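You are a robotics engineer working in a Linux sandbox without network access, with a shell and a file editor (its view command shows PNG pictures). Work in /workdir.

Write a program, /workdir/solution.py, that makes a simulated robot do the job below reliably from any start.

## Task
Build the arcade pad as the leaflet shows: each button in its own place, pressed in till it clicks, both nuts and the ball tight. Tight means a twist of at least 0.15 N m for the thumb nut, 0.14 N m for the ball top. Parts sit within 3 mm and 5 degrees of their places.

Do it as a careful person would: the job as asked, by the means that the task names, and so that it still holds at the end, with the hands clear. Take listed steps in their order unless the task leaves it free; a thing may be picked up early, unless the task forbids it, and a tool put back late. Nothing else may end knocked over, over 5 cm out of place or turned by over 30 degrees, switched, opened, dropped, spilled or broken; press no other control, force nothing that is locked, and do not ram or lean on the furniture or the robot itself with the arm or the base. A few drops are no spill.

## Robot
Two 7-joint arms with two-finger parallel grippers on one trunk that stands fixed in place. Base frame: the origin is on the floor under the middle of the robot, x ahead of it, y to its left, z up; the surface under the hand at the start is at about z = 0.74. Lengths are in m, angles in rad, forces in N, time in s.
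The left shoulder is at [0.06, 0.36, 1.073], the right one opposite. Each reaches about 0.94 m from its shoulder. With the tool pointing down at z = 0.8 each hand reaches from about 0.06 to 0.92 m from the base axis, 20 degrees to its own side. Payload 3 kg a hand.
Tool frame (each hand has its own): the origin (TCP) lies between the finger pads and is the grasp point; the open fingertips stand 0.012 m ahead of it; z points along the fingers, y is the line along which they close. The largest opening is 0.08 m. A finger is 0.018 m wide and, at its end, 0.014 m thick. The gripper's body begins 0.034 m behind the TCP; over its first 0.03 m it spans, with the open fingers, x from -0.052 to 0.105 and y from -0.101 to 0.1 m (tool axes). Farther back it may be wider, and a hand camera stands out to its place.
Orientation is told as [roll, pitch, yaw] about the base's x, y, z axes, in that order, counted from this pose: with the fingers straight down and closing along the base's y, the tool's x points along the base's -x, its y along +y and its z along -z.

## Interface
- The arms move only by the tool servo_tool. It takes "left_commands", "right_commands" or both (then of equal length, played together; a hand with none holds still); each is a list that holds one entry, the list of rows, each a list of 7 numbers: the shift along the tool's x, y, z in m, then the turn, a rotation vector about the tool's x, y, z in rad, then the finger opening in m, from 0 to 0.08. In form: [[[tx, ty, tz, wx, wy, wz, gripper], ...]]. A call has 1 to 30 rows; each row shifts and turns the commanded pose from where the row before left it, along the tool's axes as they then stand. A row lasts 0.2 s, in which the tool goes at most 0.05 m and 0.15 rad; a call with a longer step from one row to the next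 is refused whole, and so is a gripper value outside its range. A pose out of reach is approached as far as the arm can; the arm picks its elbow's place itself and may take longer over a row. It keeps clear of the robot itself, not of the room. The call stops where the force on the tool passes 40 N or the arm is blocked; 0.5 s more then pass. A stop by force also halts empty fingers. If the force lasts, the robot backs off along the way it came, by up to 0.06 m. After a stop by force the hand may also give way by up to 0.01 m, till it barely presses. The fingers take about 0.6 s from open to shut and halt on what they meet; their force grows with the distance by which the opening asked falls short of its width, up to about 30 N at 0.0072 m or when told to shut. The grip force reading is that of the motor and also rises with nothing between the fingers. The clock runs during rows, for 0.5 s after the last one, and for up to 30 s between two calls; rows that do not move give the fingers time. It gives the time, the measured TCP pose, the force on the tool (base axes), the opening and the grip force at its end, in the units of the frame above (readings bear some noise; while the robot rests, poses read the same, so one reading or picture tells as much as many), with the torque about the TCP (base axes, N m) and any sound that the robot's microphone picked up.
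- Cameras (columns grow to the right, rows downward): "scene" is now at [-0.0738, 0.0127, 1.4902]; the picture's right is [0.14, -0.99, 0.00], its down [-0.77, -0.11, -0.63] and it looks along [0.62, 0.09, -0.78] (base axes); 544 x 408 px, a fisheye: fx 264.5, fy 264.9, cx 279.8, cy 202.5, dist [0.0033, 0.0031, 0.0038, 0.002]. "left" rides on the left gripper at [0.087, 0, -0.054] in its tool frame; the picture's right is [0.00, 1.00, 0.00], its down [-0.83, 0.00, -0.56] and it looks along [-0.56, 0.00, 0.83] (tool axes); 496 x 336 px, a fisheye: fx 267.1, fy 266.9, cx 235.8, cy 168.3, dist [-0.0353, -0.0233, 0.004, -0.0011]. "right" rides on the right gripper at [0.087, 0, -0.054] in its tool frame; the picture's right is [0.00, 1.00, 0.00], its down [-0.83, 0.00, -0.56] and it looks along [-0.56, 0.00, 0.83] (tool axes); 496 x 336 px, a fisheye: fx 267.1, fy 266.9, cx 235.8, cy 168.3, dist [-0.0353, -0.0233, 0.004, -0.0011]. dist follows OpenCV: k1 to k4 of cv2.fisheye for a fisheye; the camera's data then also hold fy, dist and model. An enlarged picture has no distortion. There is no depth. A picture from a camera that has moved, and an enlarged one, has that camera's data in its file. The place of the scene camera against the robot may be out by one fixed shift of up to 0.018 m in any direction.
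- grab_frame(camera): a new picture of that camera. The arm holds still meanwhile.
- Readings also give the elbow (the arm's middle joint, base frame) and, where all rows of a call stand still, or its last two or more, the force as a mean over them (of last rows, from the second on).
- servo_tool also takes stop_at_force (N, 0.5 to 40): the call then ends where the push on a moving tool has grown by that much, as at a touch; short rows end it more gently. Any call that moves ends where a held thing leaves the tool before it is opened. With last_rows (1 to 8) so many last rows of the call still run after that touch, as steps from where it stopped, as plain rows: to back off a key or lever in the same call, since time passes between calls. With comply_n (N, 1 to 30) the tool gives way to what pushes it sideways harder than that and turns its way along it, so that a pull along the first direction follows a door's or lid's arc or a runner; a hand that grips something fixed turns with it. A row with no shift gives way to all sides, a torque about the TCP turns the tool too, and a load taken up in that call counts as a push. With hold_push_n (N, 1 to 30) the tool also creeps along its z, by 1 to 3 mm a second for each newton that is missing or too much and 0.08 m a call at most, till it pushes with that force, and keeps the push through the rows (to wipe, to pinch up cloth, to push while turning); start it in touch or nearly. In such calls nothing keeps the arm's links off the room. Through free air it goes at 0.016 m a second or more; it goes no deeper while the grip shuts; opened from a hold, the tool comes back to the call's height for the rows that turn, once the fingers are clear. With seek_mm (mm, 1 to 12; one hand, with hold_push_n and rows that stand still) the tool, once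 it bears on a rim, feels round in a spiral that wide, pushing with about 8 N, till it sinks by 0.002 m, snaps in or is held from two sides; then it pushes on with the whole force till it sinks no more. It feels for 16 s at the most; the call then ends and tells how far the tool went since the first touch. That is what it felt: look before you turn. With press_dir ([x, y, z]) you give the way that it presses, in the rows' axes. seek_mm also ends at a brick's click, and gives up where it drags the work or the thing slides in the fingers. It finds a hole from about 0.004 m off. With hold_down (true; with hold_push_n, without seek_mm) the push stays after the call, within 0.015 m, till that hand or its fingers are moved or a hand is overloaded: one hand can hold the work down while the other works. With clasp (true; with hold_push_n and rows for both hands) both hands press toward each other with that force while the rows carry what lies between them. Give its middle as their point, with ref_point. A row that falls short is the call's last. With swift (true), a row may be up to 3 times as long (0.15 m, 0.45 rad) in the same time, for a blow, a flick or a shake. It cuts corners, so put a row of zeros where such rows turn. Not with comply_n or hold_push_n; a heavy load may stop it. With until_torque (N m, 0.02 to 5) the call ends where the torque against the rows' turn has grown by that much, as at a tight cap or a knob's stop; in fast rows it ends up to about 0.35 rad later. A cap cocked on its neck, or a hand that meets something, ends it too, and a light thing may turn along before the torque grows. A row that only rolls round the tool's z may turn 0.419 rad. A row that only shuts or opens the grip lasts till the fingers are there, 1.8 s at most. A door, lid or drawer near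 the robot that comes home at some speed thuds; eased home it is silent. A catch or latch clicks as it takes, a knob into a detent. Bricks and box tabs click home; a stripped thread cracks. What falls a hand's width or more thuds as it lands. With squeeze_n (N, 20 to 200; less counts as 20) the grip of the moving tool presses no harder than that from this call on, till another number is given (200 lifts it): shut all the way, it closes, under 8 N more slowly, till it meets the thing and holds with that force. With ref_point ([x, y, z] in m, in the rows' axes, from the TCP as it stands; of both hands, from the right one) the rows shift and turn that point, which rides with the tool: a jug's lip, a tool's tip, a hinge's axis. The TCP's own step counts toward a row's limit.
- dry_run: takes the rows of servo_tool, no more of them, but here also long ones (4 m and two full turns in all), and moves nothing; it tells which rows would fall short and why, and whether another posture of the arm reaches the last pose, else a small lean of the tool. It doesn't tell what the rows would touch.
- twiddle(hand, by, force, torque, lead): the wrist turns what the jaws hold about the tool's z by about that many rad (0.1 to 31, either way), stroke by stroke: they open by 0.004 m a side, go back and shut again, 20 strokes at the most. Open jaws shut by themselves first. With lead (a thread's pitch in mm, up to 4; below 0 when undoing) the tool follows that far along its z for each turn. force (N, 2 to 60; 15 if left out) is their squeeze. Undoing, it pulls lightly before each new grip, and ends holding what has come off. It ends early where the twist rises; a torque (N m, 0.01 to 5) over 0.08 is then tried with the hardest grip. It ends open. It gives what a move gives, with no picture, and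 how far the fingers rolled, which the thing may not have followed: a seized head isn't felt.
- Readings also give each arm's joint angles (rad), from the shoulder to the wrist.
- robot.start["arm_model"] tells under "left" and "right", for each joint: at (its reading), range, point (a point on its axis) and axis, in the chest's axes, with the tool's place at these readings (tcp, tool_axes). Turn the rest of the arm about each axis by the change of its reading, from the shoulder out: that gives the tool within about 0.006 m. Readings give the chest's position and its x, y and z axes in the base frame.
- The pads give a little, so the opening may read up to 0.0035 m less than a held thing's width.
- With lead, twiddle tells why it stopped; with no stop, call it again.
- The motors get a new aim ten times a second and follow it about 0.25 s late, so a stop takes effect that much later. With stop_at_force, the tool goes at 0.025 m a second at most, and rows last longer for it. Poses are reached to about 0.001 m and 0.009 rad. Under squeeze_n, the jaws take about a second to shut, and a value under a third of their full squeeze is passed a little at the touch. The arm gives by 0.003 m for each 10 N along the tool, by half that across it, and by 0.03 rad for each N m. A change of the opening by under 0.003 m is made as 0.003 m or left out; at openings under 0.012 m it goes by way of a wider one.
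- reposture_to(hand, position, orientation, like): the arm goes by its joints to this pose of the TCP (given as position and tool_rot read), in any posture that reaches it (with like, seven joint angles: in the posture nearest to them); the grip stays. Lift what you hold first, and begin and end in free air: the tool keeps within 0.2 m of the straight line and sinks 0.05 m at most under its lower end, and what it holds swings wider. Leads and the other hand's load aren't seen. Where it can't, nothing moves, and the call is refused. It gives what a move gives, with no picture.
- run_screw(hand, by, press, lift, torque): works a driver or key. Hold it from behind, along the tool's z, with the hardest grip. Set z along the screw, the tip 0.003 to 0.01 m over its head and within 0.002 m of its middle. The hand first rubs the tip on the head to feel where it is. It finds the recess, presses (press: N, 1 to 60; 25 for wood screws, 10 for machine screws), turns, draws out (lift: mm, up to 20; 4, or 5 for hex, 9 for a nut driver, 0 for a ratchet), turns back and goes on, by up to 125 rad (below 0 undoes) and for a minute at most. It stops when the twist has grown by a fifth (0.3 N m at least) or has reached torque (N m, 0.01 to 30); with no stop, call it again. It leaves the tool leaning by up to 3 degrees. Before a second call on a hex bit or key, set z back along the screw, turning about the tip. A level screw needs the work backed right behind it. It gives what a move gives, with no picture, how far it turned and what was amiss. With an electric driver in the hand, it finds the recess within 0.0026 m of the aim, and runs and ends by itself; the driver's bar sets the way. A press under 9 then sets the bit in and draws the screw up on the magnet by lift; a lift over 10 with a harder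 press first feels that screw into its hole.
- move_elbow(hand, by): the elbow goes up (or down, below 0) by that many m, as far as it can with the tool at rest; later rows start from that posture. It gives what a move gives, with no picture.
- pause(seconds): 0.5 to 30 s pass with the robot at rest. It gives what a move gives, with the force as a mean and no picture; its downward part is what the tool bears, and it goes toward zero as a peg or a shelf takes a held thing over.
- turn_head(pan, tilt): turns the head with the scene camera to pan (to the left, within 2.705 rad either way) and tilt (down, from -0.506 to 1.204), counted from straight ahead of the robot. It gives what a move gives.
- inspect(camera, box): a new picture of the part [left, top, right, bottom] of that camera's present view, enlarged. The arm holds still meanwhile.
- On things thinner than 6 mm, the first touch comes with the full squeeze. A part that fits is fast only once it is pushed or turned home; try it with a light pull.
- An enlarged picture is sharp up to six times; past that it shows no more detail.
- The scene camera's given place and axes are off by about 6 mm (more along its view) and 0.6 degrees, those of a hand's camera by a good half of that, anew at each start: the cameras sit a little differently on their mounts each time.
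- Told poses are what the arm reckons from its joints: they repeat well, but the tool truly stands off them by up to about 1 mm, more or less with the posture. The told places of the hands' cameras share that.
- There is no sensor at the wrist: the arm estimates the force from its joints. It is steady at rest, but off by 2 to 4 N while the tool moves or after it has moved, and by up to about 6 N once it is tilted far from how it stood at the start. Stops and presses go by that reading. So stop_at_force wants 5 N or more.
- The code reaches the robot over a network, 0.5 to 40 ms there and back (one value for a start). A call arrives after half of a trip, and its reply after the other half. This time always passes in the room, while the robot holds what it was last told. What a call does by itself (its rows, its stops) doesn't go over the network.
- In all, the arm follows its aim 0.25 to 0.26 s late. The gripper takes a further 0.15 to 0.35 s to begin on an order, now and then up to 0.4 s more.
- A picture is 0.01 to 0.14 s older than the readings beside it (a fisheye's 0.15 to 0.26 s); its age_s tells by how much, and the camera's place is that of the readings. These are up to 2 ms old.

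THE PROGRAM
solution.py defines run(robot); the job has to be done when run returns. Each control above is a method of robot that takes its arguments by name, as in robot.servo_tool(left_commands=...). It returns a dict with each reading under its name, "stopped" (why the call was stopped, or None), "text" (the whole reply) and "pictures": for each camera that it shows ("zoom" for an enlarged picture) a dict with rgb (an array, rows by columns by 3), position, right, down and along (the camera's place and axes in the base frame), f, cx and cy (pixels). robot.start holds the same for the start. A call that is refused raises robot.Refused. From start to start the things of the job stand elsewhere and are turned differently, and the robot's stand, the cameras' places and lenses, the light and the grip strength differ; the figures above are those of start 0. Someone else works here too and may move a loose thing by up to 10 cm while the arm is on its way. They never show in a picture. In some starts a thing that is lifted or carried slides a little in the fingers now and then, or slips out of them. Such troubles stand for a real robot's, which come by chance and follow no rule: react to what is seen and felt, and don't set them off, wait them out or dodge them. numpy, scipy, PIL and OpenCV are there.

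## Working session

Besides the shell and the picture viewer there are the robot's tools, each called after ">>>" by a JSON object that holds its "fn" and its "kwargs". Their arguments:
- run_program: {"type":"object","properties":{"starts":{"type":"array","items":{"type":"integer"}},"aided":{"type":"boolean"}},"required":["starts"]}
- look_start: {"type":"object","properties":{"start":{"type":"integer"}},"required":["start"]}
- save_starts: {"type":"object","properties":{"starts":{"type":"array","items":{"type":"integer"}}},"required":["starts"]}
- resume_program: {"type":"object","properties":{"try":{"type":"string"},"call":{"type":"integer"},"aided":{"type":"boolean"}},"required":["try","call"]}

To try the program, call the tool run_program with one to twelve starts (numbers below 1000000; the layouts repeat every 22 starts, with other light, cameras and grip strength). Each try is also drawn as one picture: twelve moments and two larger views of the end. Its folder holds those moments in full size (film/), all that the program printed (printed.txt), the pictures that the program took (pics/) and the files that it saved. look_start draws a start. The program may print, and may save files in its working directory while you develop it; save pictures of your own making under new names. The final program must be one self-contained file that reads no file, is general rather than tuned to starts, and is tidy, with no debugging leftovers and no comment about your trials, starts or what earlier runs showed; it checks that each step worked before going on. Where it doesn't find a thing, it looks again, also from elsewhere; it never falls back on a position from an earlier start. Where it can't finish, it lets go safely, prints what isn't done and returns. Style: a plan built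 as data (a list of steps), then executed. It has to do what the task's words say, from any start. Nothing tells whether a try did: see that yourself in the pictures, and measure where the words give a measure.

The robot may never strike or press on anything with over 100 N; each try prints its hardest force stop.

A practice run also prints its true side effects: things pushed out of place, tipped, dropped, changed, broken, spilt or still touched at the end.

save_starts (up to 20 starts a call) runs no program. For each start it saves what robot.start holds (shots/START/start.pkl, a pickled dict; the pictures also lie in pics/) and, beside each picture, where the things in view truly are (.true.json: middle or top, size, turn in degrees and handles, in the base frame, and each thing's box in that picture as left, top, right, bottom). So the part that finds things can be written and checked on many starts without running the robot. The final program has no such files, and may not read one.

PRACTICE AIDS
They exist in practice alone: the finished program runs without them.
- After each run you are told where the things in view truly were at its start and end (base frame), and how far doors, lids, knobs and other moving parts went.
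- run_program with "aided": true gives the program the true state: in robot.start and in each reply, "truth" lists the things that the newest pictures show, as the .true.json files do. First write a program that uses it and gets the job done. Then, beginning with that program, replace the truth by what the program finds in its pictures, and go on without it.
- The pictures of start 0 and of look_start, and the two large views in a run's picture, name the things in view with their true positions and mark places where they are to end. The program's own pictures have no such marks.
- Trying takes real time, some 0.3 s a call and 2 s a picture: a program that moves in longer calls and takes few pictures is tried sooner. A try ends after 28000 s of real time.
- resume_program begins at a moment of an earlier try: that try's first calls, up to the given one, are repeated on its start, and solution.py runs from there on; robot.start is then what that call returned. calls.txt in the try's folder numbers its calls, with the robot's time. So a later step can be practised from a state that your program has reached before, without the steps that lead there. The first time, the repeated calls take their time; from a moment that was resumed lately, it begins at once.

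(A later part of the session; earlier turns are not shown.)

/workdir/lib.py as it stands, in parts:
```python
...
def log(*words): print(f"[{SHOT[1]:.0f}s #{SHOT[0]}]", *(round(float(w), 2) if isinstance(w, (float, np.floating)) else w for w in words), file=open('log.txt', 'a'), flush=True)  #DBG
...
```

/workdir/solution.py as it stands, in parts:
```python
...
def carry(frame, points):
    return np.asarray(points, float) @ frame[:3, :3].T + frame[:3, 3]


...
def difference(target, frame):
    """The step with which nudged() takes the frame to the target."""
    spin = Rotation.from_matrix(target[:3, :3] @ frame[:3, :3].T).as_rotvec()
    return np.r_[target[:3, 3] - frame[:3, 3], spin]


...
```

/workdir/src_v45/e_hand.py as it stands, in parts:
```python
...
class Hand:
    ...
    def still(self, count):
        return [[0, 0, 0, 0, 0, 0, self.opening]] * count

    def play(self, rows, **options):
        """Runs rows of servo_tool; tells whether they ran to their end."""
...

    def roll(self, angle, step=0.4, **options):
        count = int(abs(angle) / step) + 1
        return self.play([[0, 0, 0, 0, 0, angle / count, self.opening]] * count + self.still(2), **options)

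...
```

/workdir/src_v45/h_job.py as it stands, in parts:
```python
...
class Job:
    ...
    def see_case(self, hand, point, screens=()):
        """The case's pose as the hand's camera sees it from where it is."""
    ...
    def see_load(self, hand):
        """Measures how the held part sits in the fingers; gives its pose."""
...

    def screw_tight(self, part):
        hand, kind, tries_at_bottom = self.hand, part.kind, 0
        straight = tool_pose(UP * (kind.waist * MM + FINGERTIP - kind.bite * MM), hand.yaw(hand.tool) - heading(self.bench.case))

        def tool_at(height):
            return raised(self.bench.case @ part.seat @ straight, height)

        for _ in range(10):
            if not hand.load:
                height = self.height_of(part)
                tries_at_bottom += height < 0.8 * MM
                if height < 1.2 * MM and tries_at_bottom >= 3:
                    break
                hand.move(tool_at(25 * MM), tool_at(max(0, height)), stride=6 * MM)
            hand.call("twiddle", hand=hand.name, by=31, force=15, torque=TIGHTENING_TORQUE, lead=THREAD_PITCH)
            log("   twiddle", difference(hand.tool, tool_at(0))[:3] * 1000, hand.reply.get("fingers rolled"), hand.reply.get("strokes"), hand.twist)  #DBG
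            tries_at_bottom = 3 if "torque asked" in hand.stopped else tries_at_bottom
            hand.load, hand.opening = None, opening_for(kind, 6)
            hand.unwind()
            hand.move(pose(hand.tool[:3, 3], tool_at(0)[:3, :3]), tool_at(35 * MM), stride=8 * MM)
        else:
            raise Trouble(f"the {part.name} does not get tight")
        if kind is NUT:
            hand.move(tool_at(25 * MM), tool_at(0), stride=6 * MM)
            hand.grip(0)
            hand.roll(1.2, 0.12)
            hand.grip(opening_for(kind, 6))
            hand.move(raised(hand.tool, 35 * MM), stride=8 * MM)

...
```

```bash
cd /workdir && sed -n 1330,1620p solution.py
```

```text
    merit = np.where(room > 15 * MM, np.minimum(room, 50 * MM) + [appeal(point) for point in points], -np.inf)
    spots = []
    while len(spots) < count and merit.max() > -np.inf:
        best = points[merit.argmax()]
        spots.append(upright(*best[:2], bench.table))
        merit[norm(points - best) < 50 * MM] = -np.inf
    return spots


def middle_spots(hands, bench, part):
    """Free places that both hands reach, or as nearly so as there are."""
    return free_spots(bench, part, lambda point: -0.5 * max(0.7, *(norm(point - hand.shoulder) for hand in hands)), 3)


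def handy_spots(hand, bench, part):
    """Free places at a distance at which the hand can lean both ways."""
    def appeal(point):
        return (min(0.05, bench.inset(point)) - abs(norm(point - hand.shoulder) - 0.68)) / 2

    return free_spots(bench, part, appeal, 3)


def plan_delivery(hands, bench, part, seat):
    """The first transfer of the easiest way to the seat: straight there, or by a place on the table."""
    best = Transfer(np.inf)
    for cramped in (False, True):
        best = easiest([best, plan_transfer(hands, bench, part, part.frame, seat, True, cramped)])
        if best.effort > 2.5 * RELAY_EFFORT and not part.kind.rest and tilt(part.frame) < LEVEL:
            for spot in middle_spots(hands, bench, part):
                first = plan_transfer(hands, bench, part, part.frame, spot, False, cramped)
                if first.effort + RELAY_EFFORT < best.effort:
                    first.effort += RELAY_EFFORT + plan_transfer(hands, bench, part, spot, seat, True).effort
                    best = easiest([best, first])
        if best.effort < CRAMPED_EFFORT:
            break
    return best


def rests(hand, kind, spots, obstacles):
    """The poses in which a part may be set down, upright or on its side, each with the effort that it leaves to do."""
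    righting = [grasp_of(kind, kind.least_bite, 3.5, 0, lean) for lean in (1.1, -0.55)]
    options = []
    for spot, quarter in product(spots, range(4)):
        spot = upright(*spot[:3, 3], hand.bearing(spot[:3, 3]) + quarter * np.pi / 2)
        spot = raised(spot, max(0, kind.bite + 1 - kind.waist) * MM)
        options += [(0, spot)] * (quarter == 0) + [(1.5, kind.tipped(spot, 0.2))]
        if kind.lying:
            later = min(10, *(best_turn(hand, kind, grasp, kind.tipped(spot, kind.lying), obstacles)[0] for grasp in righting))
            options += [(LYING_EFFORT + later + 5 * more + 0.5 * gap, raised(kind.tipped(spot, kind.lying + more), gap * MM))
                        for more, gap in product((0, 0.15, 0.3), (0, 6))]
    return sorted(options, key=lambda option: option[0])


def best_rest(hand, kind, grasp, options, obstacles, limit=np.inf):
    """The effort and the pose with which a held part is best set down, if that effort is under the limit."""
    best = np.inf, None
    for later, frame in options:
        if later < min(limit, best[0]):
            effort, spin = best_turn(hand, kind, grasp, frame, obstacles)
            best = min(best, (effort + later, frame @ spin), key=lambda option: option[0])
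    return best


def plan_righting(hands, bench, part):
    """A transfer that stands a toppled part up, or lays it so that the next one can."""
    kind, obstacles, best = part.kind, bench.obstacles(part), Transfer(np.inf)
    height = kind.hub if tilt(part.frame) > 2 else kind.waist
    for hand in hands:
        options = rests(hand, kind, handy_spots(hand, bench, part), obstacles)
        for (bite, play, effort), lean in product(((6, 6, 0), (3.5, 4, 1), (kind.least_bite, 3.5, 4)), ALL_LEANS):
            grasp = grasp_of(kind, bite, play, effort, lean, height=height)
            taking, spin = best_turn(hand, kind, grasp, part.frame, obstacles)
            if effort + taking < best.effort:
                putting, goal = best_rest(hand, kind, grasp, options, obstacles, best.effort - effort - taking)
                best = easiest([best, Transfer(effort + taking + putting, hand, part, grasp, part.frame @ spin, np.eye(4), goal)])
    return best


def plan_slide(hands, bench, part):
    """The shift after which a hemmed-in part is best taken, with nothing in its way; None if there is none."""
    kind, obstacles, place = part.kind, bench.obstacles(part), part.kind.middle(part.frame)
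    surface, rack = bench.surface(place), bench.furniture.get(RACK, np.eye(4))
    on_rack = (tilt(part.frame) < LEVEL and place[2] > surface + 10 * MM
               and norm(place - rack[:3, 3] - UP * kind.rest * MM) < 20 * MM)
    start = part.frame if on_rack else upright(*place[:2], surface, heading(part.frame))
    grasp = grasp_of(kind, kind.bite if on_rack else kind.least_bite, 3.5, 0)
    rim = carry(start, kind.outline[:, :3])
    tightest = min(gaps(rim, obstacles).min(), MM) - MM
    options = [(np.inf, None)]
    for angle in heading(start) + np.arange(8) * np.pi / 4:
        for distance in np.cumsum(np.linspace(3, 14, 16)) * MM:
            shift = turn(z=angle)[:, 0] * distance
            end = nudged(start, shift)
            if (gaps(rim + shift, obstacles).min() < tightest or bench.surface(end[:3, 3]) != surface
                    or (on_rack and norm((end - rack)[:2, 3]) > 16 * MM)):
                break
            effort = min(best_turn(hand, kind, grasp, end, obstacles)[0] for hand in hands)
            lack = max(0, kind.radius * MM - bench.inset(end[:3, 3]))
            if tilt(part.frame) > LEVEL:
                lack += 2 * (0.05 - gaps(rim + shift, bench.screens(part)).min())
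            options.append((effort + 30 * distance + 60 * lack, shift))
    return min(options, key=lambda option: option[0])[1]


def plan_fetch(hands, bench, parts, seat):
    """The next transfer for one of these parts on its way to a seat in the case."""
    transfer = easiest(plan_delivery(hands, bench, part, bench.case @ seat) for part in parts)
    return transfer if transfer.part else easiest(plan_righting(hands, bench, part) for part in parts if part.toppled)


def plan_removal(hands, bench, part, shunned):
    """A transfer that sets a part down well away from a point."""
    def appeal(point):
        return (min(0.25, norm(point - shunned)) - max(0.7, min(norm(point - hand.shoulder) for hand in hands))
                - 0.05 * norm(point - bench.case[:3, 3]))

    spots = free_spots(bench, part, appeal, 3)
    return easiest(plan_transfer(hands, bench, part, part.frame, spot, False, True) for spot in spots)


def plan_clearing(hands, bench, part, seat):
    """A transfer that takes a neighbour away which keeps the hands from the part."""
    def apart(other):
        return norm(other.frame[:2, 3] - part.frame[:2, 3])

    def blocks(other):
        rest = replace(bench, parts=[kept for kept in bench.parts if kept is not other])
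        return plan_delivery(hands, rest, part, bench.case @ seat).effort < np.inf

    near = sorted((other for other in bench.loose(part) if apart(other) < 0.2 and not other.kind.rest), key=apart)[:3]
    for other in sorted(near, key=blocks, reverse=True):
        transfer = plan_removal(hands, bench, other, part.frame[:3, 3])
        if transfer.part:
            return transfer
    return Transfer(np.inf)


def in_way_of(case, things):
    """Whether the case in this pose would come too near to one of these (shape, pose) pairs."""
    return gaps(carry(case, CASE_BOX.skin(10 * MM)), things).min() < 8 * MM


def plan_case_shift(hands, bench, part, seat):
    """The shift of the case, never away from the robot, that frees a part which it hems in; None if none helps."""
    local = carry(inverse(bench.case), part.frame[:3, 3])
    axis = np.argmax(np.abs(local[:2]) - CASE_BOX.high[:2])
    away = -np.sign(local[axis]) * bench.case[:3, axis]
    if away[0] > 0.5 or not 0 < bench.beside_case(part.frame[:3, 3]) < 0.15:
        return None
    fixed = [*bench.furniture.items(), *((other.kind.shape, other.frame) for other in bench.loose() if other.kind.rest)]
    alone = replace(bench, parts=[kept for kept in bench.parts if kept is part or kept.frame is None])
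    options = [(plan_fetch(hands, alone, [part], seat).effort, None)]
    for distance in CASE_SHIFTS:
        alone.case = nudged(bench.case, away * distance)
        if norm((alone.case - bench.first_case)[:2, 3]) < MOST_CASE_SHIFT and not in_way_of(alone.case, fixed):
            options.append((plan_fetch(hands, alone, [part], seat).effort + 2 + 40 * distance, away * distance))
    return min(options, key=lambda option: option[0])[1]


def plan_push(hands, bench, shift):
    """The hand and its pose with the open fingers just behind the wall by which the case is pushed; None if there is none."""
    away, obstacles, options = unit(shift), bench.obstacles(), [(np.inf, None)]
    wall = bench.case[:3, 3] - away * (np.abs(away @ bench.case[:3, :3]) @ CASE_BOX.high)
    after = replace(bench, case=nudged(bench.case, shift)).obstacles()
    for hand, facing, lean, aside in product(hands, (away, -away), span(0.6, 0.1), span(45 * MM, 15 * MM)):
        place = wall - away * (FINGER_HALF_WIDTH + PUSH_GAP) + np.cross(UP, away) * aside
        tool = tool_pose(place, np.arctan2(facing[1], facing[0]), lean)
        effort = strain(hand, tool, WIDE_OPEN, obstacles, HOVER) + strain(hand, nudged(tool, shift), WIDE_OPEN, after, HOVER)
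        options.append((effort + 2 * abs(lean) + 30 * abs(aside), (hand, tool)))
    return min(options, key=lambda option: option[0])[1]


def plan_route(hand, target, obstacles):
    """Up, across and down, at the lowest height at which the hand and its load are clear."""
    load = np.zeros((1, 3))
    if hand.load:
        radius, height = hand.load.kind.radius, hand.load.kind.height
        load = carry(hand.hold, Block((-radius, -radius, 0), (radius, radius, height)).skin(12 * MM))
    opening = max(hand.width, hand.opening)
    lowest = min(hand.tool[2, 3], target[2, 3])
    for height in lowest + np.arange(0, 0.3, 0.015):
        ends = [hand.drawn_in(raised(end, max(0, height - end[2, 3]))) for end in (hand.tool, target)]
        ways = [ends[0], *hand.path(*ends, 0.025)]
        if all(min(*hand.room(way, opening, obstacles), *gaps(carry(way, load), obstacles)) > 18 * MM for way in ways):
            break
    return [*ends, target]


# ---------------------------------------------------------------- the work

TABLE_HEIGHT = 0.74
SURVEY = ((0.16, 0.04, 0.3), (-0.07, 0.04, 0.4), (-0.07, 0.36, 0.4), (0.15, 0.34, 0.4))
SECOND_SURVEY = ((0.05, 0.2, 0.2), (-0.15, 0.2, 0.3), (0.0, 0.52, 0.3), (0.2, 0.2, 0.1))
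CASE_SLACK = (3 * MM, 3 * MM, 2 * MM, 0.003, 0.003, 0.01)
REACHES = (1.5, 1, 0.6, 0.4)
PROBES = ((0, 0), (1.2, 0), (-1.2, 0), (0, 1.2), (0, -1.2), (2.2, 0), (-2.2, 0))
TIGHTENING_TORQUE = 0.2
THREAD_PITCH = 1.0
PROUD = 1.8 * MM
ATTEMPTS = 8


@dataclass
class Step:
    name: str
    kind: Kind
    colour: str
    place: tuple            # x, y and z of the seat in the case's frame, mm
    fasten: object          # the method of Job that makes it fast


class Job:
    def __init__(self, robot, plan):
        self.hands = [Hand(robot, "right"), Hand(robot, "left")]
        self.bench = Bench([Part(step.name, step.kind, step.colour) for step in plan])
        self.hand = self.hands[1]   # the one at work; the other one waits at its home
        self.part = None            # the one last picked up

    # ---- moving about

    def travel(self, hand, target):
        if hand is not self.hand:
            self.travel(self.hand, self.hand.home)
            self.hand = hand
        hand.raise_elbow()
        *over, target = plan_route(hand, target, self.bench.obstacles())
        hand.move(*over)
        hand.raise_elbow()
        hand.move(target, stride=0.02)

    def view_of(self, hand, point, distance, half_width, yaw=0.0, lean=0.3):
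        for farther in np.arange(6) * 0.03:
            tool = hand.aimed_at(point, distance + farther, yaw, lean)
            if hand.room(tool, WIDE_OPEN, self.bench.obstacles()).min() > 20 * MM:
                break
        self.travel(hand, tool)
        return hand.look(point, half_width)

    def nearest_hand(self, point):
        return min(self.hands, key=lambda hand: norm(point - hand.shoulder))

    # ---- finding things

    def prepare(self):
        """Finds the case, sets both cameras right on it, and finds the parts."""
        bench, sights = self.bench, {}
        self.find_case(self.hands[0])
        for hand in self.hands:
            self.travel(hand, hand.aimed_at(bench.case[:3, 3], 0.265))
            sights[hand] = hand.sight_round(bench.case)
            bench.case = calibrate(sights, bench.case)
        bench.note_leaflet(self.view_of(self.hand, carry(bench.case, (0.33, 0, 0.05)), 0.42, 0.3, lean=-0.45))
        views = [view for hand in reversed(self.hands) for view in self.survey(hand, SURVEY)]
        bench.identify(views)
        if bench.missing():
            views += [view for hand in self.hands for view in self.survey(hand, SECOND_SURVEY)]
            for part in bench.parts:
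                part.frame = None
            bench.identify(views)
        bench.note_layout(views)
        self.tell_apart([part for part in bench.parts if part.colour == "red" and part.kind is not SLEEVE])
        self.find_lost()

    def tell_apart(self, parts):
        """Settles by a close look at each which is which of parts that are alike from afar."""
        frames, ratings = [], []
        for seen in sorted((part for part in parts if part.frame is not None), key=lambda part: part.frame[1, 3]):
            middle, screens = seen.kind.middle(seen.frame), self.bench.screens(seen)
            hand = self.nearest_hand(middle)
            views = [self.view_of(hand, middle, 0.2, 35 * MM, hand.bearing(middle), 0)]
            frames.append([settle(views, part.kind, seen.frame, screens) for part in parts])
            ratings.append([likeness(views, part.kind, None, frame, screens) for part, frame in zip(parts, frames[-1])])
        for part in parts:
            part.frame = None
        for place, which in zip(*linear_sum_assignment(np.reshape(ratings, (-1, len(parts))), maximize=True)):
            parts[which].frame = frames[place][which]
            if ratings[place][which] < SURE:
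                parts[which].lose(frames[place][which])

    def find_case(self, hand):
        level = TABLE_HEIGHT + CASE_HEIGHT
        for y, yaws in product((0.05, 0.2, -0.1), (span(0.2, 0.02), span(np.pi, 0.02))):
            point = np.array([0.68, y, level])
            view = self.view_of(hand, point, 0.36, 0.3, lean=0.2)
            for _, guess in Plan(view, point, 0.4, 3 * MM).scan(CASE_FACE.rows, yaws, 2):
                found = sight_case(view, guess, self.bench.built_on)
                if found.support > CASE_SEEN:
                    self.bench.place_case(found.frame)
                    return
        raise Trouble("the case is not to be seen")
```

```bash
cd /workdir && grep -n "def measure" -A8 src/h_job.py && grep -n "\.roll(" src/*.py && python3 - <<'EOF'
import re,ast
src=open('solution.py').read()
tree=ast.parse(src)
# assignments followed at once by a bare return of the same name
for node in ast.walk(tree):
    body=getattr(node,'body',None)
    if isinstance(body,list):
        for a,b in zip(body,body[1:]):
            if isinstance(a,ast.Assign) and isinstance(b,ast.Return) and isinstance(b.value,ast.Name) and isinstance(a.targets[0],ast.Name) and a.targets[0].id==b.value.id:
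                print(a.lineno, src.split('\n')[a.lineno-1].strip()[:120])
print(max(map(len,src.split('\n'))))
EOF
grep -n -i "debug\|trial\|start [0-9]\|run [0-9]\|open(\|pickle\|imwrite\|truth" solution.py
```

```text
345:        def measure():
346-            frame = self.see_load(hand)
347-            seen = self.see_case(hand, carry(bench.case, seat[:3, 3]), [(kind.shape, frame)])
348-            log("   off", difference(frame, seen @ seat) * 1000)  #DBG
349-            return seen
350-
351-        case = bench.case
352-        self.travel(hand, tool_at(high))
353-        case = measure()
src/e_hand.py:211:        self.roll(excess)
src/h_job.py:407:            hand.roll(1.2, 0.12)
1844 seen = self.see_case(hand, carry(bench.case, seat[:3, 3]), [(kind.shape, frame)])
130
```

```bash
cd /workdir && cat > p48.py <<'EOF'
import re
p='src/h_job.py'; s=open(p).read()
old='''            frame = self.see_load(hand)
            seen = self.see_case(hand, carry(bench.case, seat[:3, 3]), [(kind.shape, frame)])
            log("   off", difference(frame, seen @ seat) * 1000)  #DBG
            return seen
'''
new='''            frame = self.see_load(hand)
            return self.see_case(hand, carry(bench.case, seat[:3, 3]), [(kind.shape, frame)])
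'''
assert old in s; s=s.replace(old,new)
old='''    def screw_tight(self, part):
'''
new='''    def screw_tight(self, part):
        """Turns the part on till it is down and the twist is reached; a nut is then turned till the fingers slip."""
'''
assert old in s; s=s.replace(old,new)
open(p,'w').write(s)
p='src/e_hand.py'; s=open(p).read()
old='def roll(self, angle, step=0.4, **options):'; assert old in s
s=s.replace(old,'def roll(self, angle, step=0.4):')
old='return self.play([[0, 0, 0, 0, 0, angle / count, self.opening]] * count + self.still(2), **options)'; assert old in s
s=s.replace(old,'self.play([[0, 0, 0, 0, 0, angle / count, self.opening]] * count + self.still(2))')
open(p,'w').write(s)
EOF
python3 p48.py && sh final.sh && python3 lint.py | tail -2 && diff final_v45.py solution.py; cp solution.py final_v46.py; cp -r src src_v46; python3 -c "import solution; print(len(solution.PLAN))"
```

```text
[]
blank3 []
840c840
<     def roll(self, angle, step=0.4, **options):
---
>     def roll(self, angle, step=0.4):
842c842
<         return self.play([[0, 0, 0, 0, 0, angle / count, self.opening]] * count + self.still(2), **options)
---
>         self.play([[0, 0, 0, 0, 0, angle / count, self.opening]] * count + self.still(2))
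1844,1845c1844
<             seen = self.see_case(hand, carry(bench.case, seat[:3, 3]), [(kind.shape, frame)])
<             return seen
---
>             return self.see_case(hand, carry(bench.case, seat[:3, 3]), [(kind.shape, frame)])
1877a1877
>         """Turns the part on till it is down and the twist is reached; a nut is then turned till the fingers slip."""
18
```

>>> {"fn": "run_program", "kwargs": {"starts": [88,89,91,94,96,98,100,103,105,107]}}

```text
start 88: the program ran to its end; ended at 1676 s after 617 calls; force stops 0; side effects: none; picture: runs/055_start88/film.png
truly, at the start (base frame, m): lever unit middle [0.514, 0.237, 0.774], turned 23.0 degrees; lever plate middle [0.755, 0.295, 0.756], turned -103.0 degrees; shaft sleeve middle [0.868, 0.389, 0.759], turned 29.0 degrees; dust washer middle [0.725, 0.401, 0.761], turned -90.0 degrees; thumb nut middle [0.699, 0.471, 0.748], turned -132.0 degrees; thumb nut middle [0.598, 0.359, 0.748], turned -83.0 degrees; ball top middle [0.628, 0.546, 0.756], turned 116.0 degrees; large red pushbutton middle [0.871, -0.225, 0.755], turned 130.0 degrees; large red pushbutton middle [0.658, -0.353, 0.755], turned -135.0 degrees; large yellow pushbutton middle [0.521, -0.068, 0.755], turned -70.0 degrees; large yellow pushbutton middle [0.583, -0.28, 0.755], turned 149.0 degrees; large green pushbutton middle [0.487, -0.386, 0.755], turned 113.0 degrees; large green pushbutton middle [0.671, -0.191, 0.755], turned -60.0 degrees; large blue pushbutton middle [0.826, 0.037, 0.755], turned 29.0 degrees; large blue pushbutton middle [0.492, 0.079, 0.755], turned 17.0 degrees; small white pushbutton middle [0.605, -0.148, 0.755], turned 54.0 degrees
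truly, at the end (base frame, m): lever unit middle [0.663, 0.165, 0.806], turned 2.0 degrees; lever plate middle [0.664, 0.166, 0.794], turned -90.0 degrees; shaft sleeve middle [0.663, 0.165, 0.811], turned 11.0 degrees; dust washer middle [0.663, 0.165, 0.798], turned -125.0 degrees; thumb nut middle [0.616, 0.165, 0.805], turned 133.0 degrees; thumb nut middle [0.71, 0.166, 0.805], turned -104.0 degrees; ball top middle [0.663, 0.165, 0.848], turned 88.0 degrees; large red pushbutton middle [0.671, 0.066, 0.787], turned 142.0 degrees; large red pushbutton middle [0.629, 0.065, 0.787], turned -101.0 degrees; large yellow pushbutton middle [0.684, 0.026, 0.787], turned -105.0 degrees; large yellow pushbutton middle [0.642, 0.025, 0.787], turned -144.0 degrees; large green pushbutton middle [0.642, -0.015, 0.787], turned -167.0 degrees; large green pushbutton middle [0.684, -0.014, 0.787], turned -163.0 degrees; large blue pushbutton middle [0.679, -0.054, 0.787], turned 82.0 degrees; large blue pushbutton middle [0.637, -0.055, 0.787], turned 80.0 degrees; small white pushbutton middle [0.732, -0.014, 0.787], turned 75.0 degrees
The arcade pad is built.

start 89: the program ran to its end; ended at 1612 s after 600 calls; force stops 0; side effects: none; picture: runs/055_start89/film.png
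truly, at the start (base frame, m): lever unit middle [0.52, 0.28, 0.774], turned 33.0 degrees; lever plate middle [0.732, 0.275, 0.756], turned -77.0 degrees; shaft sleeve middle [0.531, 0.43, 0.759], turned 10.0 degrees; dust washer middle [0.721, 0.373, 0.761], turned -89.0 degrees; thumb nut middle [0.488, 0.109, 0.748], turned -141.0 degrees; thumb nut middle [0.805, 0.161, 0.748], turned 77.0 degrees; ball top middle [0.549, 0.375, 0.756], turned -8.0 degrees; large red pushbutton middle [0.632, -0.211, 0.755], turned 129.0 degrees; large red pushbutton middle [0.511, -0.322, 0.755], turned 52.0 degrees; large yellow pushbutton middle [0.871, -0.175, 0.755], turned -136.0 degrees; large yellow pushbutton middle [0.677, -0.282, 0.755], turned -140.0 degrees; large green pushbutton middle [0.765, -0.424, 0.755], turned 127.0 degrees; large green pushbutton middle [0.934, -0.259, 0.755], turned 88.0 degrees; large blue pushbutton middle [0.809, 0.005, 0.755], turned -12.0 degrees; large blue pushbutton middle [0.532, -0.244, 0.755], turned -22.0 degrees; small white pushbutton middle [0.681, -0.369, 0.755], turned -139.0 degrees
truly, at the end (base frame, m): lever unit middle [0.661, 0.113, 0.806], turned 2.0 degrees; lever plate middle [0.661, 0.113, 0.794], turned -90.0 degrees; shaft sleeve middle [0.661, 0.113, 0.811], turned 24.0 degrees; dust washer middle [0.661, 0.114, 0.798], turned -112.0 degrees; thumb nut middle [0.708, 0.114, 0.805], turned -149.0 degrees; thumb nut middle [0.614, 0.113, 0.805], turned -162.0 degrees; ball top middle [0.661, 0.113, 0.848], turned -26.0 degrees; large red pushbutton middle [0.671, 0.014, 0.787], turned 86.0 degrees; large red pushbutton middle [0.629, 0.013, 0.787], turned 81.0 degrees; large yellow pushbutton middle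 [0.683, -0.026, 0.787], turned 179.0 degrees; large yellow pushbutton middle [0.641, -0.027, 0.787], turned -57.0 degrees; large green pushbutton middle [0.642, -0.067, 0.787], turned -145.0 degrees; large green pushbutton middle [0.684, -0.066, 0.787], turned 59.0 degrees; large blue pushbutton middle [0.679, -0.106, 0.787], turned -177.0 degrees; large blue pushbutton middle [0.637, -0.107, 0.787], turned 49.0 degrees; small white pushbutton middle [0.731, -0.025, 0.787], turned -112.0 degrees
The arcade pad is built.

start 91: the program ran to its end; ended at 1640 s after 648 calls; force stops 0; side effects: none; picture: runs/055_start91/film.png
truly, at the start (base frame, m): lever unit middle [0.551, 0.148, 0.774], turned 179.0 degrees; lever plate middle [0.679, 0.336, 0.756], turned -81.0 degrees; shaft sleeve middle [0.839, 0.278, 0.759], turned -14.0 degrees; dust washer middle [0.814, 0.479, 0.761], turned -69.0 degrees; thumb nut middle [0.567, 0.423, 0.748], turned -113.0 degrees; thumb nut middle [0.601, 0.535, 0.748], turned -142.0 degrees; ball top middle [0.642, 0.425, 0.756], turned 91.0 degrees; large red pushbutton middle [0.785, -0.346, 0.755], turned -40.0 degrees; large red pushbutton middle [0.706, -0.213, 0.755], turned 80.0 degrees; large yellow pushbutton middle [0.935, -0.258, 0.755], turned -180.0 degrees; large yellow pushbutton middle [0.806, -0.189, 0.755], turned -26.0 degrees; large green pushbutton middle [0.648, -0.194, 0.755], turned -119.0 degrees; large green pushbutton middle [0.547, -0.206, 0.755], turned 102.0 degrees; large blue pushbutton middle [0.621, -0.283, 0.755], turned 83.0 degrees; large blue pushbutton middle [0.554, 0.064, 0.755], turned 55.0 degrees; small white pushbutton middle [0.519, -0.044, 0.755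], turned 98.0 degrees
truly, at the end (base frame, m): lever unit middle [0.713, 0.215, 0.806], turned -178.0 degrees; lever plate middle [0.713, 0.214, 0.794], turned -90.0 degrees; shaft sleeve middle [0.713, 0.215, 0.811], turned -9.0 degrees; dust washer middle [0.712, 0.215, 0.798], turned -57.0 degrees; thumb nut middle [0.666, 0.214, 0.805], turned -140.0 degrees; thumb nut middle [0.76, 0.215, 0.805], turned 164.0 degrees; ball top middle [0.713, 0.215, 0.848], turned 73.0 degrees; large red pushbutton middle [0.722, 0.114, 0.787], turned -19.0 degrees; large red pushbutton middle [0.68, 0.114, 0.787], turned 98.0 degrees; large yellow pushbutton middle [0.734, 0.075, 0.787], turned 77.0 degrees; large yellow pushbutton middle [0.692, 0.074, 0.787], turned 38.0 degrees; large green pushbutton middle [0.693, 0.034, 0.787], turned -57.0 degrees; large green pushbutton middle [0.735, 0.035, 0.787], turned 110.0 degrees; large blue pushbutton middle [0.687, -0.006, 0.787], turned 146.0 degrees; large blue pushbutton middle [0.729, -0.006, 0.787], turned 86.0 degrees; small white pushbutton middle [0.782, 0.075, 0.787], turned 119.0 degrees
The arcade pad is built.

start 94: the program ran to its end; ended at 1729 s after 637 calls; force stops 0; side effects: none; picture: runs/055_start94/film.png
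truly, at the start (base frame, m): lever unit middle [0.804, 0.249, 0.774], turned 123.0 degrees; lever plate middle [0.682, 0.252, 0.756], turned -70.0 degrees; shaft sleeve middle [0.547, 0.31, 0.759], turned 87.0 degrees; dust washer middle [0.655, 0.382, 0.761], turned -93.0 degrees; thumb nut middle [0.544, 0.254, 0.748], turned 32.0 degrees; thumb nut middle [0.479, 0.321, 0.748], turned -177.0 degrees; ball top middle [0.828, 0.345, 0.756], turned 40.0 degrees; large red pushbutton middle [0.513, -0.119, 0.755], turned -13.0 degrees; large red pushbutton middle [0.534, -0.175, 0.755], turned -175.0 degrees; large yellow pushbutton middle [0.527, -0.011, 0.755], turned 56.0 degrees; large yellow pushbutton middle [0.511, -0.33, 0.755], turned -78.0 degrees; large green pushbutton middle [0.624, -0.277, 0.755], turned 154.0 degrees; large green pushbutton middle [0.679, -0.2, 0.755], turned 146.0 degrees; large blue pushbutton middle [0.874, -0.346, 0.755], turned 157.0 degrees; large blue pushbutton middle [0.78, -0.337, 0.755], turned 104.0 degrees; small white pushbutton middle [0.541, -0.449, 0.755], turned 136.0 degrees
truly, at the end (base frame, m): lever unit middle [0.663, 0.115, 0.806], turned 91.0 degrees; lever plate middle [0.663, 0.114, 0.794], turned -90.0 degrees; shaft sleeve middle [0.663, 0.115, 0.811], turned 68.0 degrees; dust washer middle [0.662, 0.115, 0.798], turned -117.0 degrees; thumb nut middle [0.615, 0.114, 0.805], turned 73.0 degrees; thumb nut middle [0.709, 0.115, 0.805], turned 180.0 degrees; ball top middle [0.663, 0.115, 0.848], turned 25.0 degrees; large red pushbutton middle [0.672, 0.015, 0.787], turned -13.0 degrees; large red pushbutton middle [0.63, 0.014, 0.787], turned 136.0 degrees; large yellow pushbutton middle [0.684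, -0.025, 0.787], turned 18.0 degrees; large yellow pushbutton middle [0.642, -0.026, 0.787], turned 10.0 degrees; large green pushbutton middle [0.643, -0.066, 0.787], turned -129.0 degrees; large green pushbutton middle [0.685, -0.065, 0.787], turned 97.0 degrees; large blue pushbutton middle [0.679, -0.105, 0.787], turned -166.0 degrees; large blue pushbutton middle [0.637, -0.106, 0.787], turned -173.0 degrees; small white pushbutton middle [0.732, -0.024, 0.787], turned 172.0 degrees
Setback with the small orange button: the small orange button is not between the fingers.
The arcade pad is built.

start 96: the program ran to its end; ended at 1648 s after 628 calls; force stops 0; side effects: none; picture: runs/055_start96/film.png
truly, at the start (base frame, m): lever unit middle [0.918, 0.476, 0.774], turned 79.0 degrees; lever plate middle [0.622, 0.349, 0.756], turned -101.0 degrees; shaft sleeve middle [0.72, 0.384, 0.759], turned 22.0 degrees; dust washer middle [0.626, 0.455, 0.761], turned -94.0 degrees; thumb nut middle [0.589, 0.526, 0.748], turned 27.0 degrees; thumb nut middle [0.501, 0.588, 0.748], turned -1.0 degrees; ball top middle [0.741, 0.338, 0.756], turned -166.0 degrees; large red pushbutton middle [0.555, -0.166, 0.755], turned 75.0 degrees; large red pushbutton middle [0.9, -0.141, 0.755], turned -93.0 degrees; large yellow pushbutton middle [0.494, -0.197, 0.755], turned 90.0 degrees; large yellow pushbutton middle [0.743, -0.302, 0.755], turned -35.0 degrees; large green pushbutton middle [0.495, 0.023, 0.755], turned -102.0 degrees; large green pushbutton middle [0.757, -0.185, 0.755], turned -179.0 degrees; large blue pushbutton middle [0.826, -0.225, 0.755], turned -168.0 degrees; large blue pushbutton middle [0.677, -0.096, 0.755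], turned 67.0 degrees; small white pushbutton middle [0.734, -0.094, 0.755], turned -23.0 degrees
truly, at the end (base frame, m): lever unit middle [0.663, 0.215, 0.806], turned 91.0 degrees; lever plate middle [0.664, 0.214, 0.794], turned -89.0 degrees; shaft sleeve middle [0.664, 0.215, 0.811], turned 68.0 degrees; dust washer middle [0.663, 0.215, 0.798], turned -117.0 degrees; thumb nut middle [0.616, 0.214, 0.805], turned -55.0 degrees; thumb nut middle [0.71, 0.215, 0.805], turned -51.0 degrees; ball top middle [0.663, 0.215, 0.848], turned -81.0 degrees; large red pushbutton middle [0.63, 0.115, 0.787], turned 94.0 degrees; large red pushbutton middle [0.672, 0.115, 0.787], turned -143.0 degrees; large yellow pushbutton middle [0.642, 0.075, 0.787], turned 140.0 degrees; large yellow pushbutton middle [0.684, 0.075, 0.787], turned -79.0 degrees; large green pushbutton middle [0.685, 0.035, 0.787], turned -135.0 degrees; large green pushbutton middle [0.643, 0.035, 0.787], turned -114.0 degrees; large blue pushbutton middle [0.679, -0.005, 0.787], turned -134.0 degrees; large blue pushbutton middle [0.637, -0.005, 0.787], turned 55.0 degrees; small white pushbutton middle [0.733, 0.035, 0.787], turned 36.0 degrees
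The arcade pad is built.

start 98: the program ran to its end; ended at 1775 s after 670 calls; force stops 0; side effects: none; picture: runs/055_start98/film.png
truly, at the start (base frame, m): lever unit middle [0.525, 0.417, 0.774], turned -60.0 degrees; lever plate middle [0.675, 0.381, 0.756], turned -93.0 degrees; shaft sleeve middle [0.823, 0.348, 0.759], turned 169.0 degrees; dust washer middle [0.692, 0.493, 0.761], turned -104.0 degrees; thumb nut middle [0.604, 0.636, 0.748], turned 97.0 degrees; thumb nut middle [0.553, 0.601, 0.748], turned 155.0 degrees; ball top middle [0.489, 0.673, 0.756], turned -55.0 degrees; large red pushbutton middle [0.529, -0.146, 0.755], turned 175.0 degrees; large red pushbutton middle [0.514, 0.28, 0.755], turned 82.0 degrees; large yellow pushbutton middle [0.745, -0.193, 0.755], turned 4.0 degrees; large yellow pushbutton middle [0.81, 0.14, 0.755], turned -98.0 degrees; large green pushbutton middle [0.737, -0.091, 0.755], turned -53.0 degrees; large green pushbutton middle [0.633, -0.095, 0.755], turned 75.0 degrees; large blue pushbutton middle [0.566, -0.297, 0.755], turned 36.0 degrees; large blue pushbutton middle [0.518, 0.08, 0.755], turned 24.0 degrees; small white pushbutton middle [0.804, -0.278, 0.755], turned -21.0 degrees
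truly, at the end (base frame, m): lever unit middle [0.661, 0.264, 0.806], turned -89.0 degrees; lever plate middle [0.662, 0.264, 0.794], turned -89.0 degrees; shaft sleeve middle [0.662, 0.264, 0.811], turned 160.0 degrees; dust washer middle [0.661, 0.263, 0.798], turned -125.0 degrees; thumb nut middle [0.708, 0.264, 0.805], turned 61.0 degrees; thumb nut middle [0.614, 0.263, 0.805], turned 114.0 degrees; ball top middle [0.661, 0.264, 0.848], turned 98.0 degrees; large red pushbutton middle [0.629, 0.163, 0.787], turned 165.0 degrees; large red pushbutton middle [0.671, 0.163, 0.787], turned 74.0 degrees; large yellow pushbutton middle [0.641, 0.123, 0.787], turned 75.0 degrees; large yellow pushbutton middle [0.683, 0.124, 0.787], turned -132.0 degrees; large green pushbutton middle [0.684, 0.084, 0.787], turned -143.0 degrees; large green pushbutton middle [0.642, 0.083, 0.787], turned 102.0 degrees; large blue pushbutton middle [0.636, 0.043, 0.787], turned 109.0 degrees; large blue pushbutton middle [0.678, 0.044, 0.787], turned 74.0 degrees; small white pushbutton middle [0.731, 0.124, 0.787], turned 11.0 degrees
Setback with the shaft sleeve: the shaft sleeve is not in its place.
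The arcade pad is built.

start 100: the program ran to its end; ended at 1982 s after 700 calls; force stops 0; side effects: none; picture: runs/055_start100/film.png
truly, at the start (base frame, m): lever unit middle [0.551, -0.061, 0.774], turned -159.0 degrees; lever plate middle [0.782, 0.308, 0.756], turned -101.0 degrees; shaft sleeve middle [0.856, 0.188, 0.759], turned 104.0 degrees; dust washer middle [0.748, 0.43, 0.761], turned -96.0 degrees; thumb nut middle [0.866, 0.42, 0.748], turned 97.0 degrees; thumb nut middle [0.548, 0.411, 0.748], turned -139.0 degrees; ball top middle [0.634, 0.54, 0.756], turned 31.0 degrees; large red pushbutton middle [0.821, -0.358, 0.755], turned -140.0 degrees; large red pushbutton middle [0.494, -0.167, 0.755], turned 44.0 degrees; large yellow pushbutton middle [0.579, -0.293, 0.755], turned -121.0 degrees; large yellow pushbutton middle [0.864, -0.007, 0.755], turned 8.0 degrees; large green pushbutton middle [0.883, -0.265, 0.755], turned 23.0 degrees; large green pushbutton middle [0.809, -0.285, 0.755], turned 74.0 degrees; large blue pushbutton middle [0.657, -0.139, 0.755], turned -143.0 degrees; large blue pushbutton middle [0.852, -0.198, 0.755], turned 64.0 degrees; small white pushbutton middle [0.603, -0.14, 0.755], turned 94.0 degrees
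truly, at the end (base frame, m): lever unit middle [0.68, 0.165, 0.806], turned -178.0 degrees; lever plate middle [0.681, 0.164, 0.794], turned -90.0 degrees; shaft sleeve middle [0.68, 0.165, 0.811], turned -91.0 degrees; dust washer middle [0.68, 0.165, 0.798], turned -120.0 degrees; thumb nut middle [0.633, 0.165, 0.805], turned 82.0 degrees; thumb nut middle [0.727, 0.165, 0.805], turned -165.0 degrees; ball top middle [0.68, 0.165, 0.848], turned 1.0 degrees; large red pushbutton middle [0.688, 0.065, 0.787], turned -78.0 degrees; large red pushbutton middle [0.646, 0.065, 0.787], turned 40.0 degrees; large yellow pushbutton middle [0.659, 0.025, 0.787], turned -35.0 degrees; large yellow pushbutton middle [0.701, 0.025, 0.787], turned -54.0 degrees; large green pushbutton middle [0.701, -0.015, 0.787], turned 170.0 degrees; large green pushbutton middle [0.659, -0.015, 0.787], turned 144.0 degrees; large blue pushbutton middle [0.653, -0.055, 0.787], turned -148.0 degrees; large blue pushbutton middle [0.695, -0.055, 0.787], turned 94.0 degrees; small white pushbutton middle [0.749, 0.025, 0.787], turned 127.0 degrees
Setback with the small white button: the small white button has been moved.
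The arcade pad is built.

start 103: the program ran to its end; ended at 1758 s after 636 calls; force stops 0; side effects: none; picture: runs/055_start103/film.png
truly, at the start (base frame, m): lever unit middle [0.534, 0.117, 0.774], turned 131.0 degrees; lever plate middle [0.689, 0.343, 0.756], turned -82.0 degrees; shaft sleeve middle [0.575, 0.395, 0.759], turned 9.0 degrees; dust washer middle [0.699, 0.512, 0.761], turned -97.0 degrees; thumb nut middle [0.572, 0.48, 0.748], turned 8.0 degrees; thumb nut middle [0.532, 0.286, 0.748], turned -145.0 degrees; ball top middle [0.628, 0.593, 0.756], turned -23.0 degrees; large red pushbutton middle [0.566, -0.262, 0.755], turned -172.0 degrees; large red pushbutton middle [0.778, -0.087, 0.755], turned 117.0 degrees; large yellow pushbutton middle [0.863, -0.025, 0.755], turned 100.0 degrees; large yellow pushbutton middle [0.807, -0.244, 0.755], turned 9.0 degrees; large green pushbutton middle [0.542, -0.159, 0.755], turned 57.0 degrees; large green pushbutton middle [0.546, -0.047, 0.755], turned -33.0 degrees; large blue pushbutton middle [0.873, -0.205, 0.755], turned 27.0 degrees; large blue pushbutton middle [0.685, -0.217, 0.755], turned -27.0 degrees; small white pushbutton middle [0.611, -0.172, 0.755], turned -25.0 degrees
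truly, at the end (base frame, m): lever unit middle [0.68, 0.215, 0.806], turned -179.0 degrees; lever plate middle [0.681, 0.214, 0.794], turned -90.0 degrees; shaft sleeve middle [0.68, 0.215, 0.811], turned -8.0 degrees; dust washer middle [0.68, 0.215, 0.798], turned -123.0 degrees; thumb nut middle [0.728, 0.215, 0.805], turned -57.0 degrees; thumb nut middle [0.634, 0.215, 0.805], turned -162.0 degrees; ball top middle [0.68, 0.215, 0.848], turned -99.0 degrees; large red pushbutton middle [0.647, 0.115, 0.787], turned -145.0 degrees; large red pushbutton middle [0.689, 0.115, 0.787], turned 55.0 degrees; large yellow pushbutton middle [0.701, 0.075, 0.787], turned 38.0 degrees; large yellow pushbutton middle [0.66, 0.075, 0.787], turned 75.0 degrees; large green pushbutton middle [0.66, 0.035, 0.787], turned 112.0 degrees; large green pushbutton middle [0.702, 0.035, 0.787], turned -78.0 degrees; large blue pushbutton middle [0.696, -0.005, 0.787], turned 58.0 degrees; large blue pushbutton middle [0.654, -0.005, 0.787], turned 32.0 degrees; small white pushbutton middle [0.749, 0.075, 0.787], turned -2.0 degrees
The arcade pad is built.

start 105: the program ran to its end; ended at 1538 s after 584 calls; force stops 0; side effects: none; picture: runs/055_start105/film.png
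truly, at the start (base frame, m): lever unit middle [0.755, 0.39, 0.774], turned -165.0 degrees; lever plate middle [0.675, 0.205, 0.756], turned -66.0 degrees; shaft sleeve middle [0.535, 0.487, 0.759], turned 173.0 degrees; dust washer middle [0.695, 0.315, 0.761], turned -90.0 degrees; thumb nut middle [0.607, 0.417, 0.748], turned 143.0 degrees; thumb nut middle [0.474, 0.146, 0.748], turned 143.0 degrees; ball top middle [0.844, 0.26, 0.756], turned 115.0 degrees; large red pushbutton middle [0.816, -0.443, 0.755], turned -101.0 degrees; large red pushbutton middle [0.731, -0.34, 0.755], turned 16.0 degrees; large yellow pushbutton middle [0.463, -0.125, 0.755], turned 71.0 degrees; large yellow pushbutton middle [0.6, -0.289, 0.755], turned -27.0 degrees; large green pushbutton middle [0.609, -0.461, 0.755], turned -38.0 degrees; large green pushbutton middle [0.802, -0.062, 0.755], turned 160.0 degrees; large blue pushbutton middle [0.561, -0.394, 0.755], turned 129.0 degrees; large blue pushbutton middle [0.511, 0.073, 0.755], turned -102.0 degrees; small white pushbutton middle [0.788, -0.266, 0.755], turned 112.0 degrees
truly, at the end (base frame, m): lever unit middle [0.66, 0.066, 0.806], turned -178.0 degrees; lever plate middle [0.661, 0.066, 0.794], turned -89.0 degrees; shaft sleeve middle [0.66, 0.065, 0.811], turned 134.0 degrees; dust washer middle [0.66, 0.065, 0.798], turned -112.0 degrees; thumb nut middle [0.707, 0.067, 0.805], turned 112.0 degrees; thumb nut middle [0.613, 0.065, 0.805], turned 125.0 degrees; ball top middle [0.66, 0.066, 0.848], turned 112.0 degrees; large red pushbutton middle [0.67, -0.034, 0.787], turned -66.0 degrees; large red pushbutton middle [0.628, -0.035, 0.787], turned 41.0 degrees; large yellow pushbutton middle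 [0.641, -0.075, 0.787], turned 126.0 degrees; large yellow pushbutton middle [0.683, -0.074, 0.787], turned -114.0 degrees; large green pushbutton middle [0.642, -0.115, 0.787], turned 56.0 degrees; large green pushbutton middle [0.684, -0.114, 0.787], turned 115.0 degrees; large blue pushbutton middle [0.636, -0.155, 0.787], turned -147.0 degrees; large blue pushbutton middle [0.678, -0.154, 0.787], turned -54.0 degrees; small white pushbutton middle [0.731, -0.073, 0.787], turned 143.0 degrees
The arcade pad is built.

start 107: the program ran to its end; ended at 1912 s after 674 calls; force stops 0; side effects: none; picture: runs/055_start107/film.png
truly, at the start (base frame, m): lever unit middle [0.604, 0.437, 0.774], turned -160.0 degrees; lever plate middle [0.735, 0.32, 0.756], turned -102.0 degrees; shaft sleeve middle [0.915, 0.188, 0.759], turned -174.0 degrees; dust washer middle [0.762, 0.431, 0.761], turned -84.0 degrees; thumb nut middle [0.627, 0.216, 0.748], turned -110.0 degrees; thumb nut middle [0.636, 0.139, 0.748], turned 178.0 degrees; ball top middle [0.913, 0.504, 0.756], turned 174.0 degrees; large red pushbutton middle [0.818, -0.152, 0.755], turned -179.0 degrees; large red pushbutton middle [0.567, -0.087, 0.755], turned -4.0 degrees; large yellow pushbutton middle [0.63, -0.306, 0.755], turned 1.0 degrees; large yellow pushbutton middle [0.718, -0.262, 0.755], turned -110.0 degrees; large green pushbutton middle [0.648, -0.131, 0.755], turned 96.0 degrees; large green pushbutton middle [0.705, -0.163, 0.755], turned 71.0 degrees; large blue pushbutton middle [0.637, -0.213, 0.755], turned -155.0 degrees; large blue pushbutton middle [0.84, -0.374, 0.755], turned 120.0 degrees; small white pushbutton middle [0.798, -0.221, 0.755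], turned 123.0 degrees
truly, at the end (base frame, m): lever unit middle [0.761, 0.165, 0.806], turned -178.0 degrees; lever plate middle [0.761, 0.164, 0.794], turned -89.0 degrees; shaft sleeve middle [0.761, 0.165, 0.811], turned 16.0 degrees; dust washer middle [0.761, 0.165, 0.798], turned -105.0 degrees; thumb nut middle [0.808, 0.165, 0.805], turned -110.0 degrees; thumb nut middle [0.714, 0.164, 0.805], turned 166.0 degrees; ball top middle [0.761, 0.165, 0.848], turned 1.0 degrees; large red pushbutton middle [0.77, 0.065, 0.787], turned 137.0 degrees; large red pushbutton middle [0.728, 0.064, 0.787], turned -10.0 degrees; large yellow pushbutton middle [0.741, 0.024, 0.787], turned 84.0 degrees; large yellow pushbutton middle [0.783, 0.025, 0.787], turned -94.0 degrees; large green pushbutton middle [0.742, -0.016, 0.787], turned 165.0 degrees; large green pushbutton middle [0.784, -0.015, 0.787], turned 50.0 degrees; large blue pushbutton middle [0.736, -0.056, 0.787], turned -99.0 degrees; large blue pushbutton middle [0.778, -0.055, 0.787], turned 159.0 degrees; small white pushbutton middle [0.832, -0.014, 0.787], turned -146.0 degrees
Setback with the large red button: the large red button has been moved.
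The arcade pad is built.
```

```bash
cd /workdir && cmp solution.py final_v46.py && echo "solution = final_v46" && ls runs/055_start94 && ls runs/055_start94/film && ls runs/055_start94/pics | tail -6 && python3 -c "
from PIL import Image
import glob
print(Image.open('runs/055_start94/film.png').size)
for f in sorted(glob.glob('runs/055_start94/film/*.png'))[-3:]: print(f, Image.open(f).size)"; cat pics.py
```

```text
solution = final_v46
calls.txt
film
film.png
pics
printed.txt
solution.py
00_0s.png
01_37s.png
02_61s.png
03_97s.png
04_155s.png
05_218s.png
06_384s.png
07_741s.png
08_941s.png
09_1290s.png
10_1511s.png
11_1729s.png
681_zoom.json
681_zoom.png
682_zoom.json
682_zoom.png
683_zoom.json
683_zoom.png
(1280, 1000)
runs/055_start94/film/09_1290s.png (640, 400)
runs/055_start94/film/10_1511s.png (640, 400)
runs/055_start94/film/11_1729s.png (640, 400)
import sys,glob,cv2,numpy as np
run=sys.argv[1]; F=sorted(glob.glob(f'/workdir/runs/{run}/pics/*zoom.png'),key=lambda f:int(f.split('/')[-1].split('_')[0]))
ims=[cv2.resize(cv2.imread(F[int(n)-1]),(400,400))[::-1,::-1] for n in sys.argv[2:]]; c=min(4,len(ims)); ims+=[ims[0]*0]*(-len(ims)%c)
cv2.imwrite('/workdir/m.png',np.vstack([np.hstack(ims[i:i+c]) for i in range(0,len(ims),c)]))
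```

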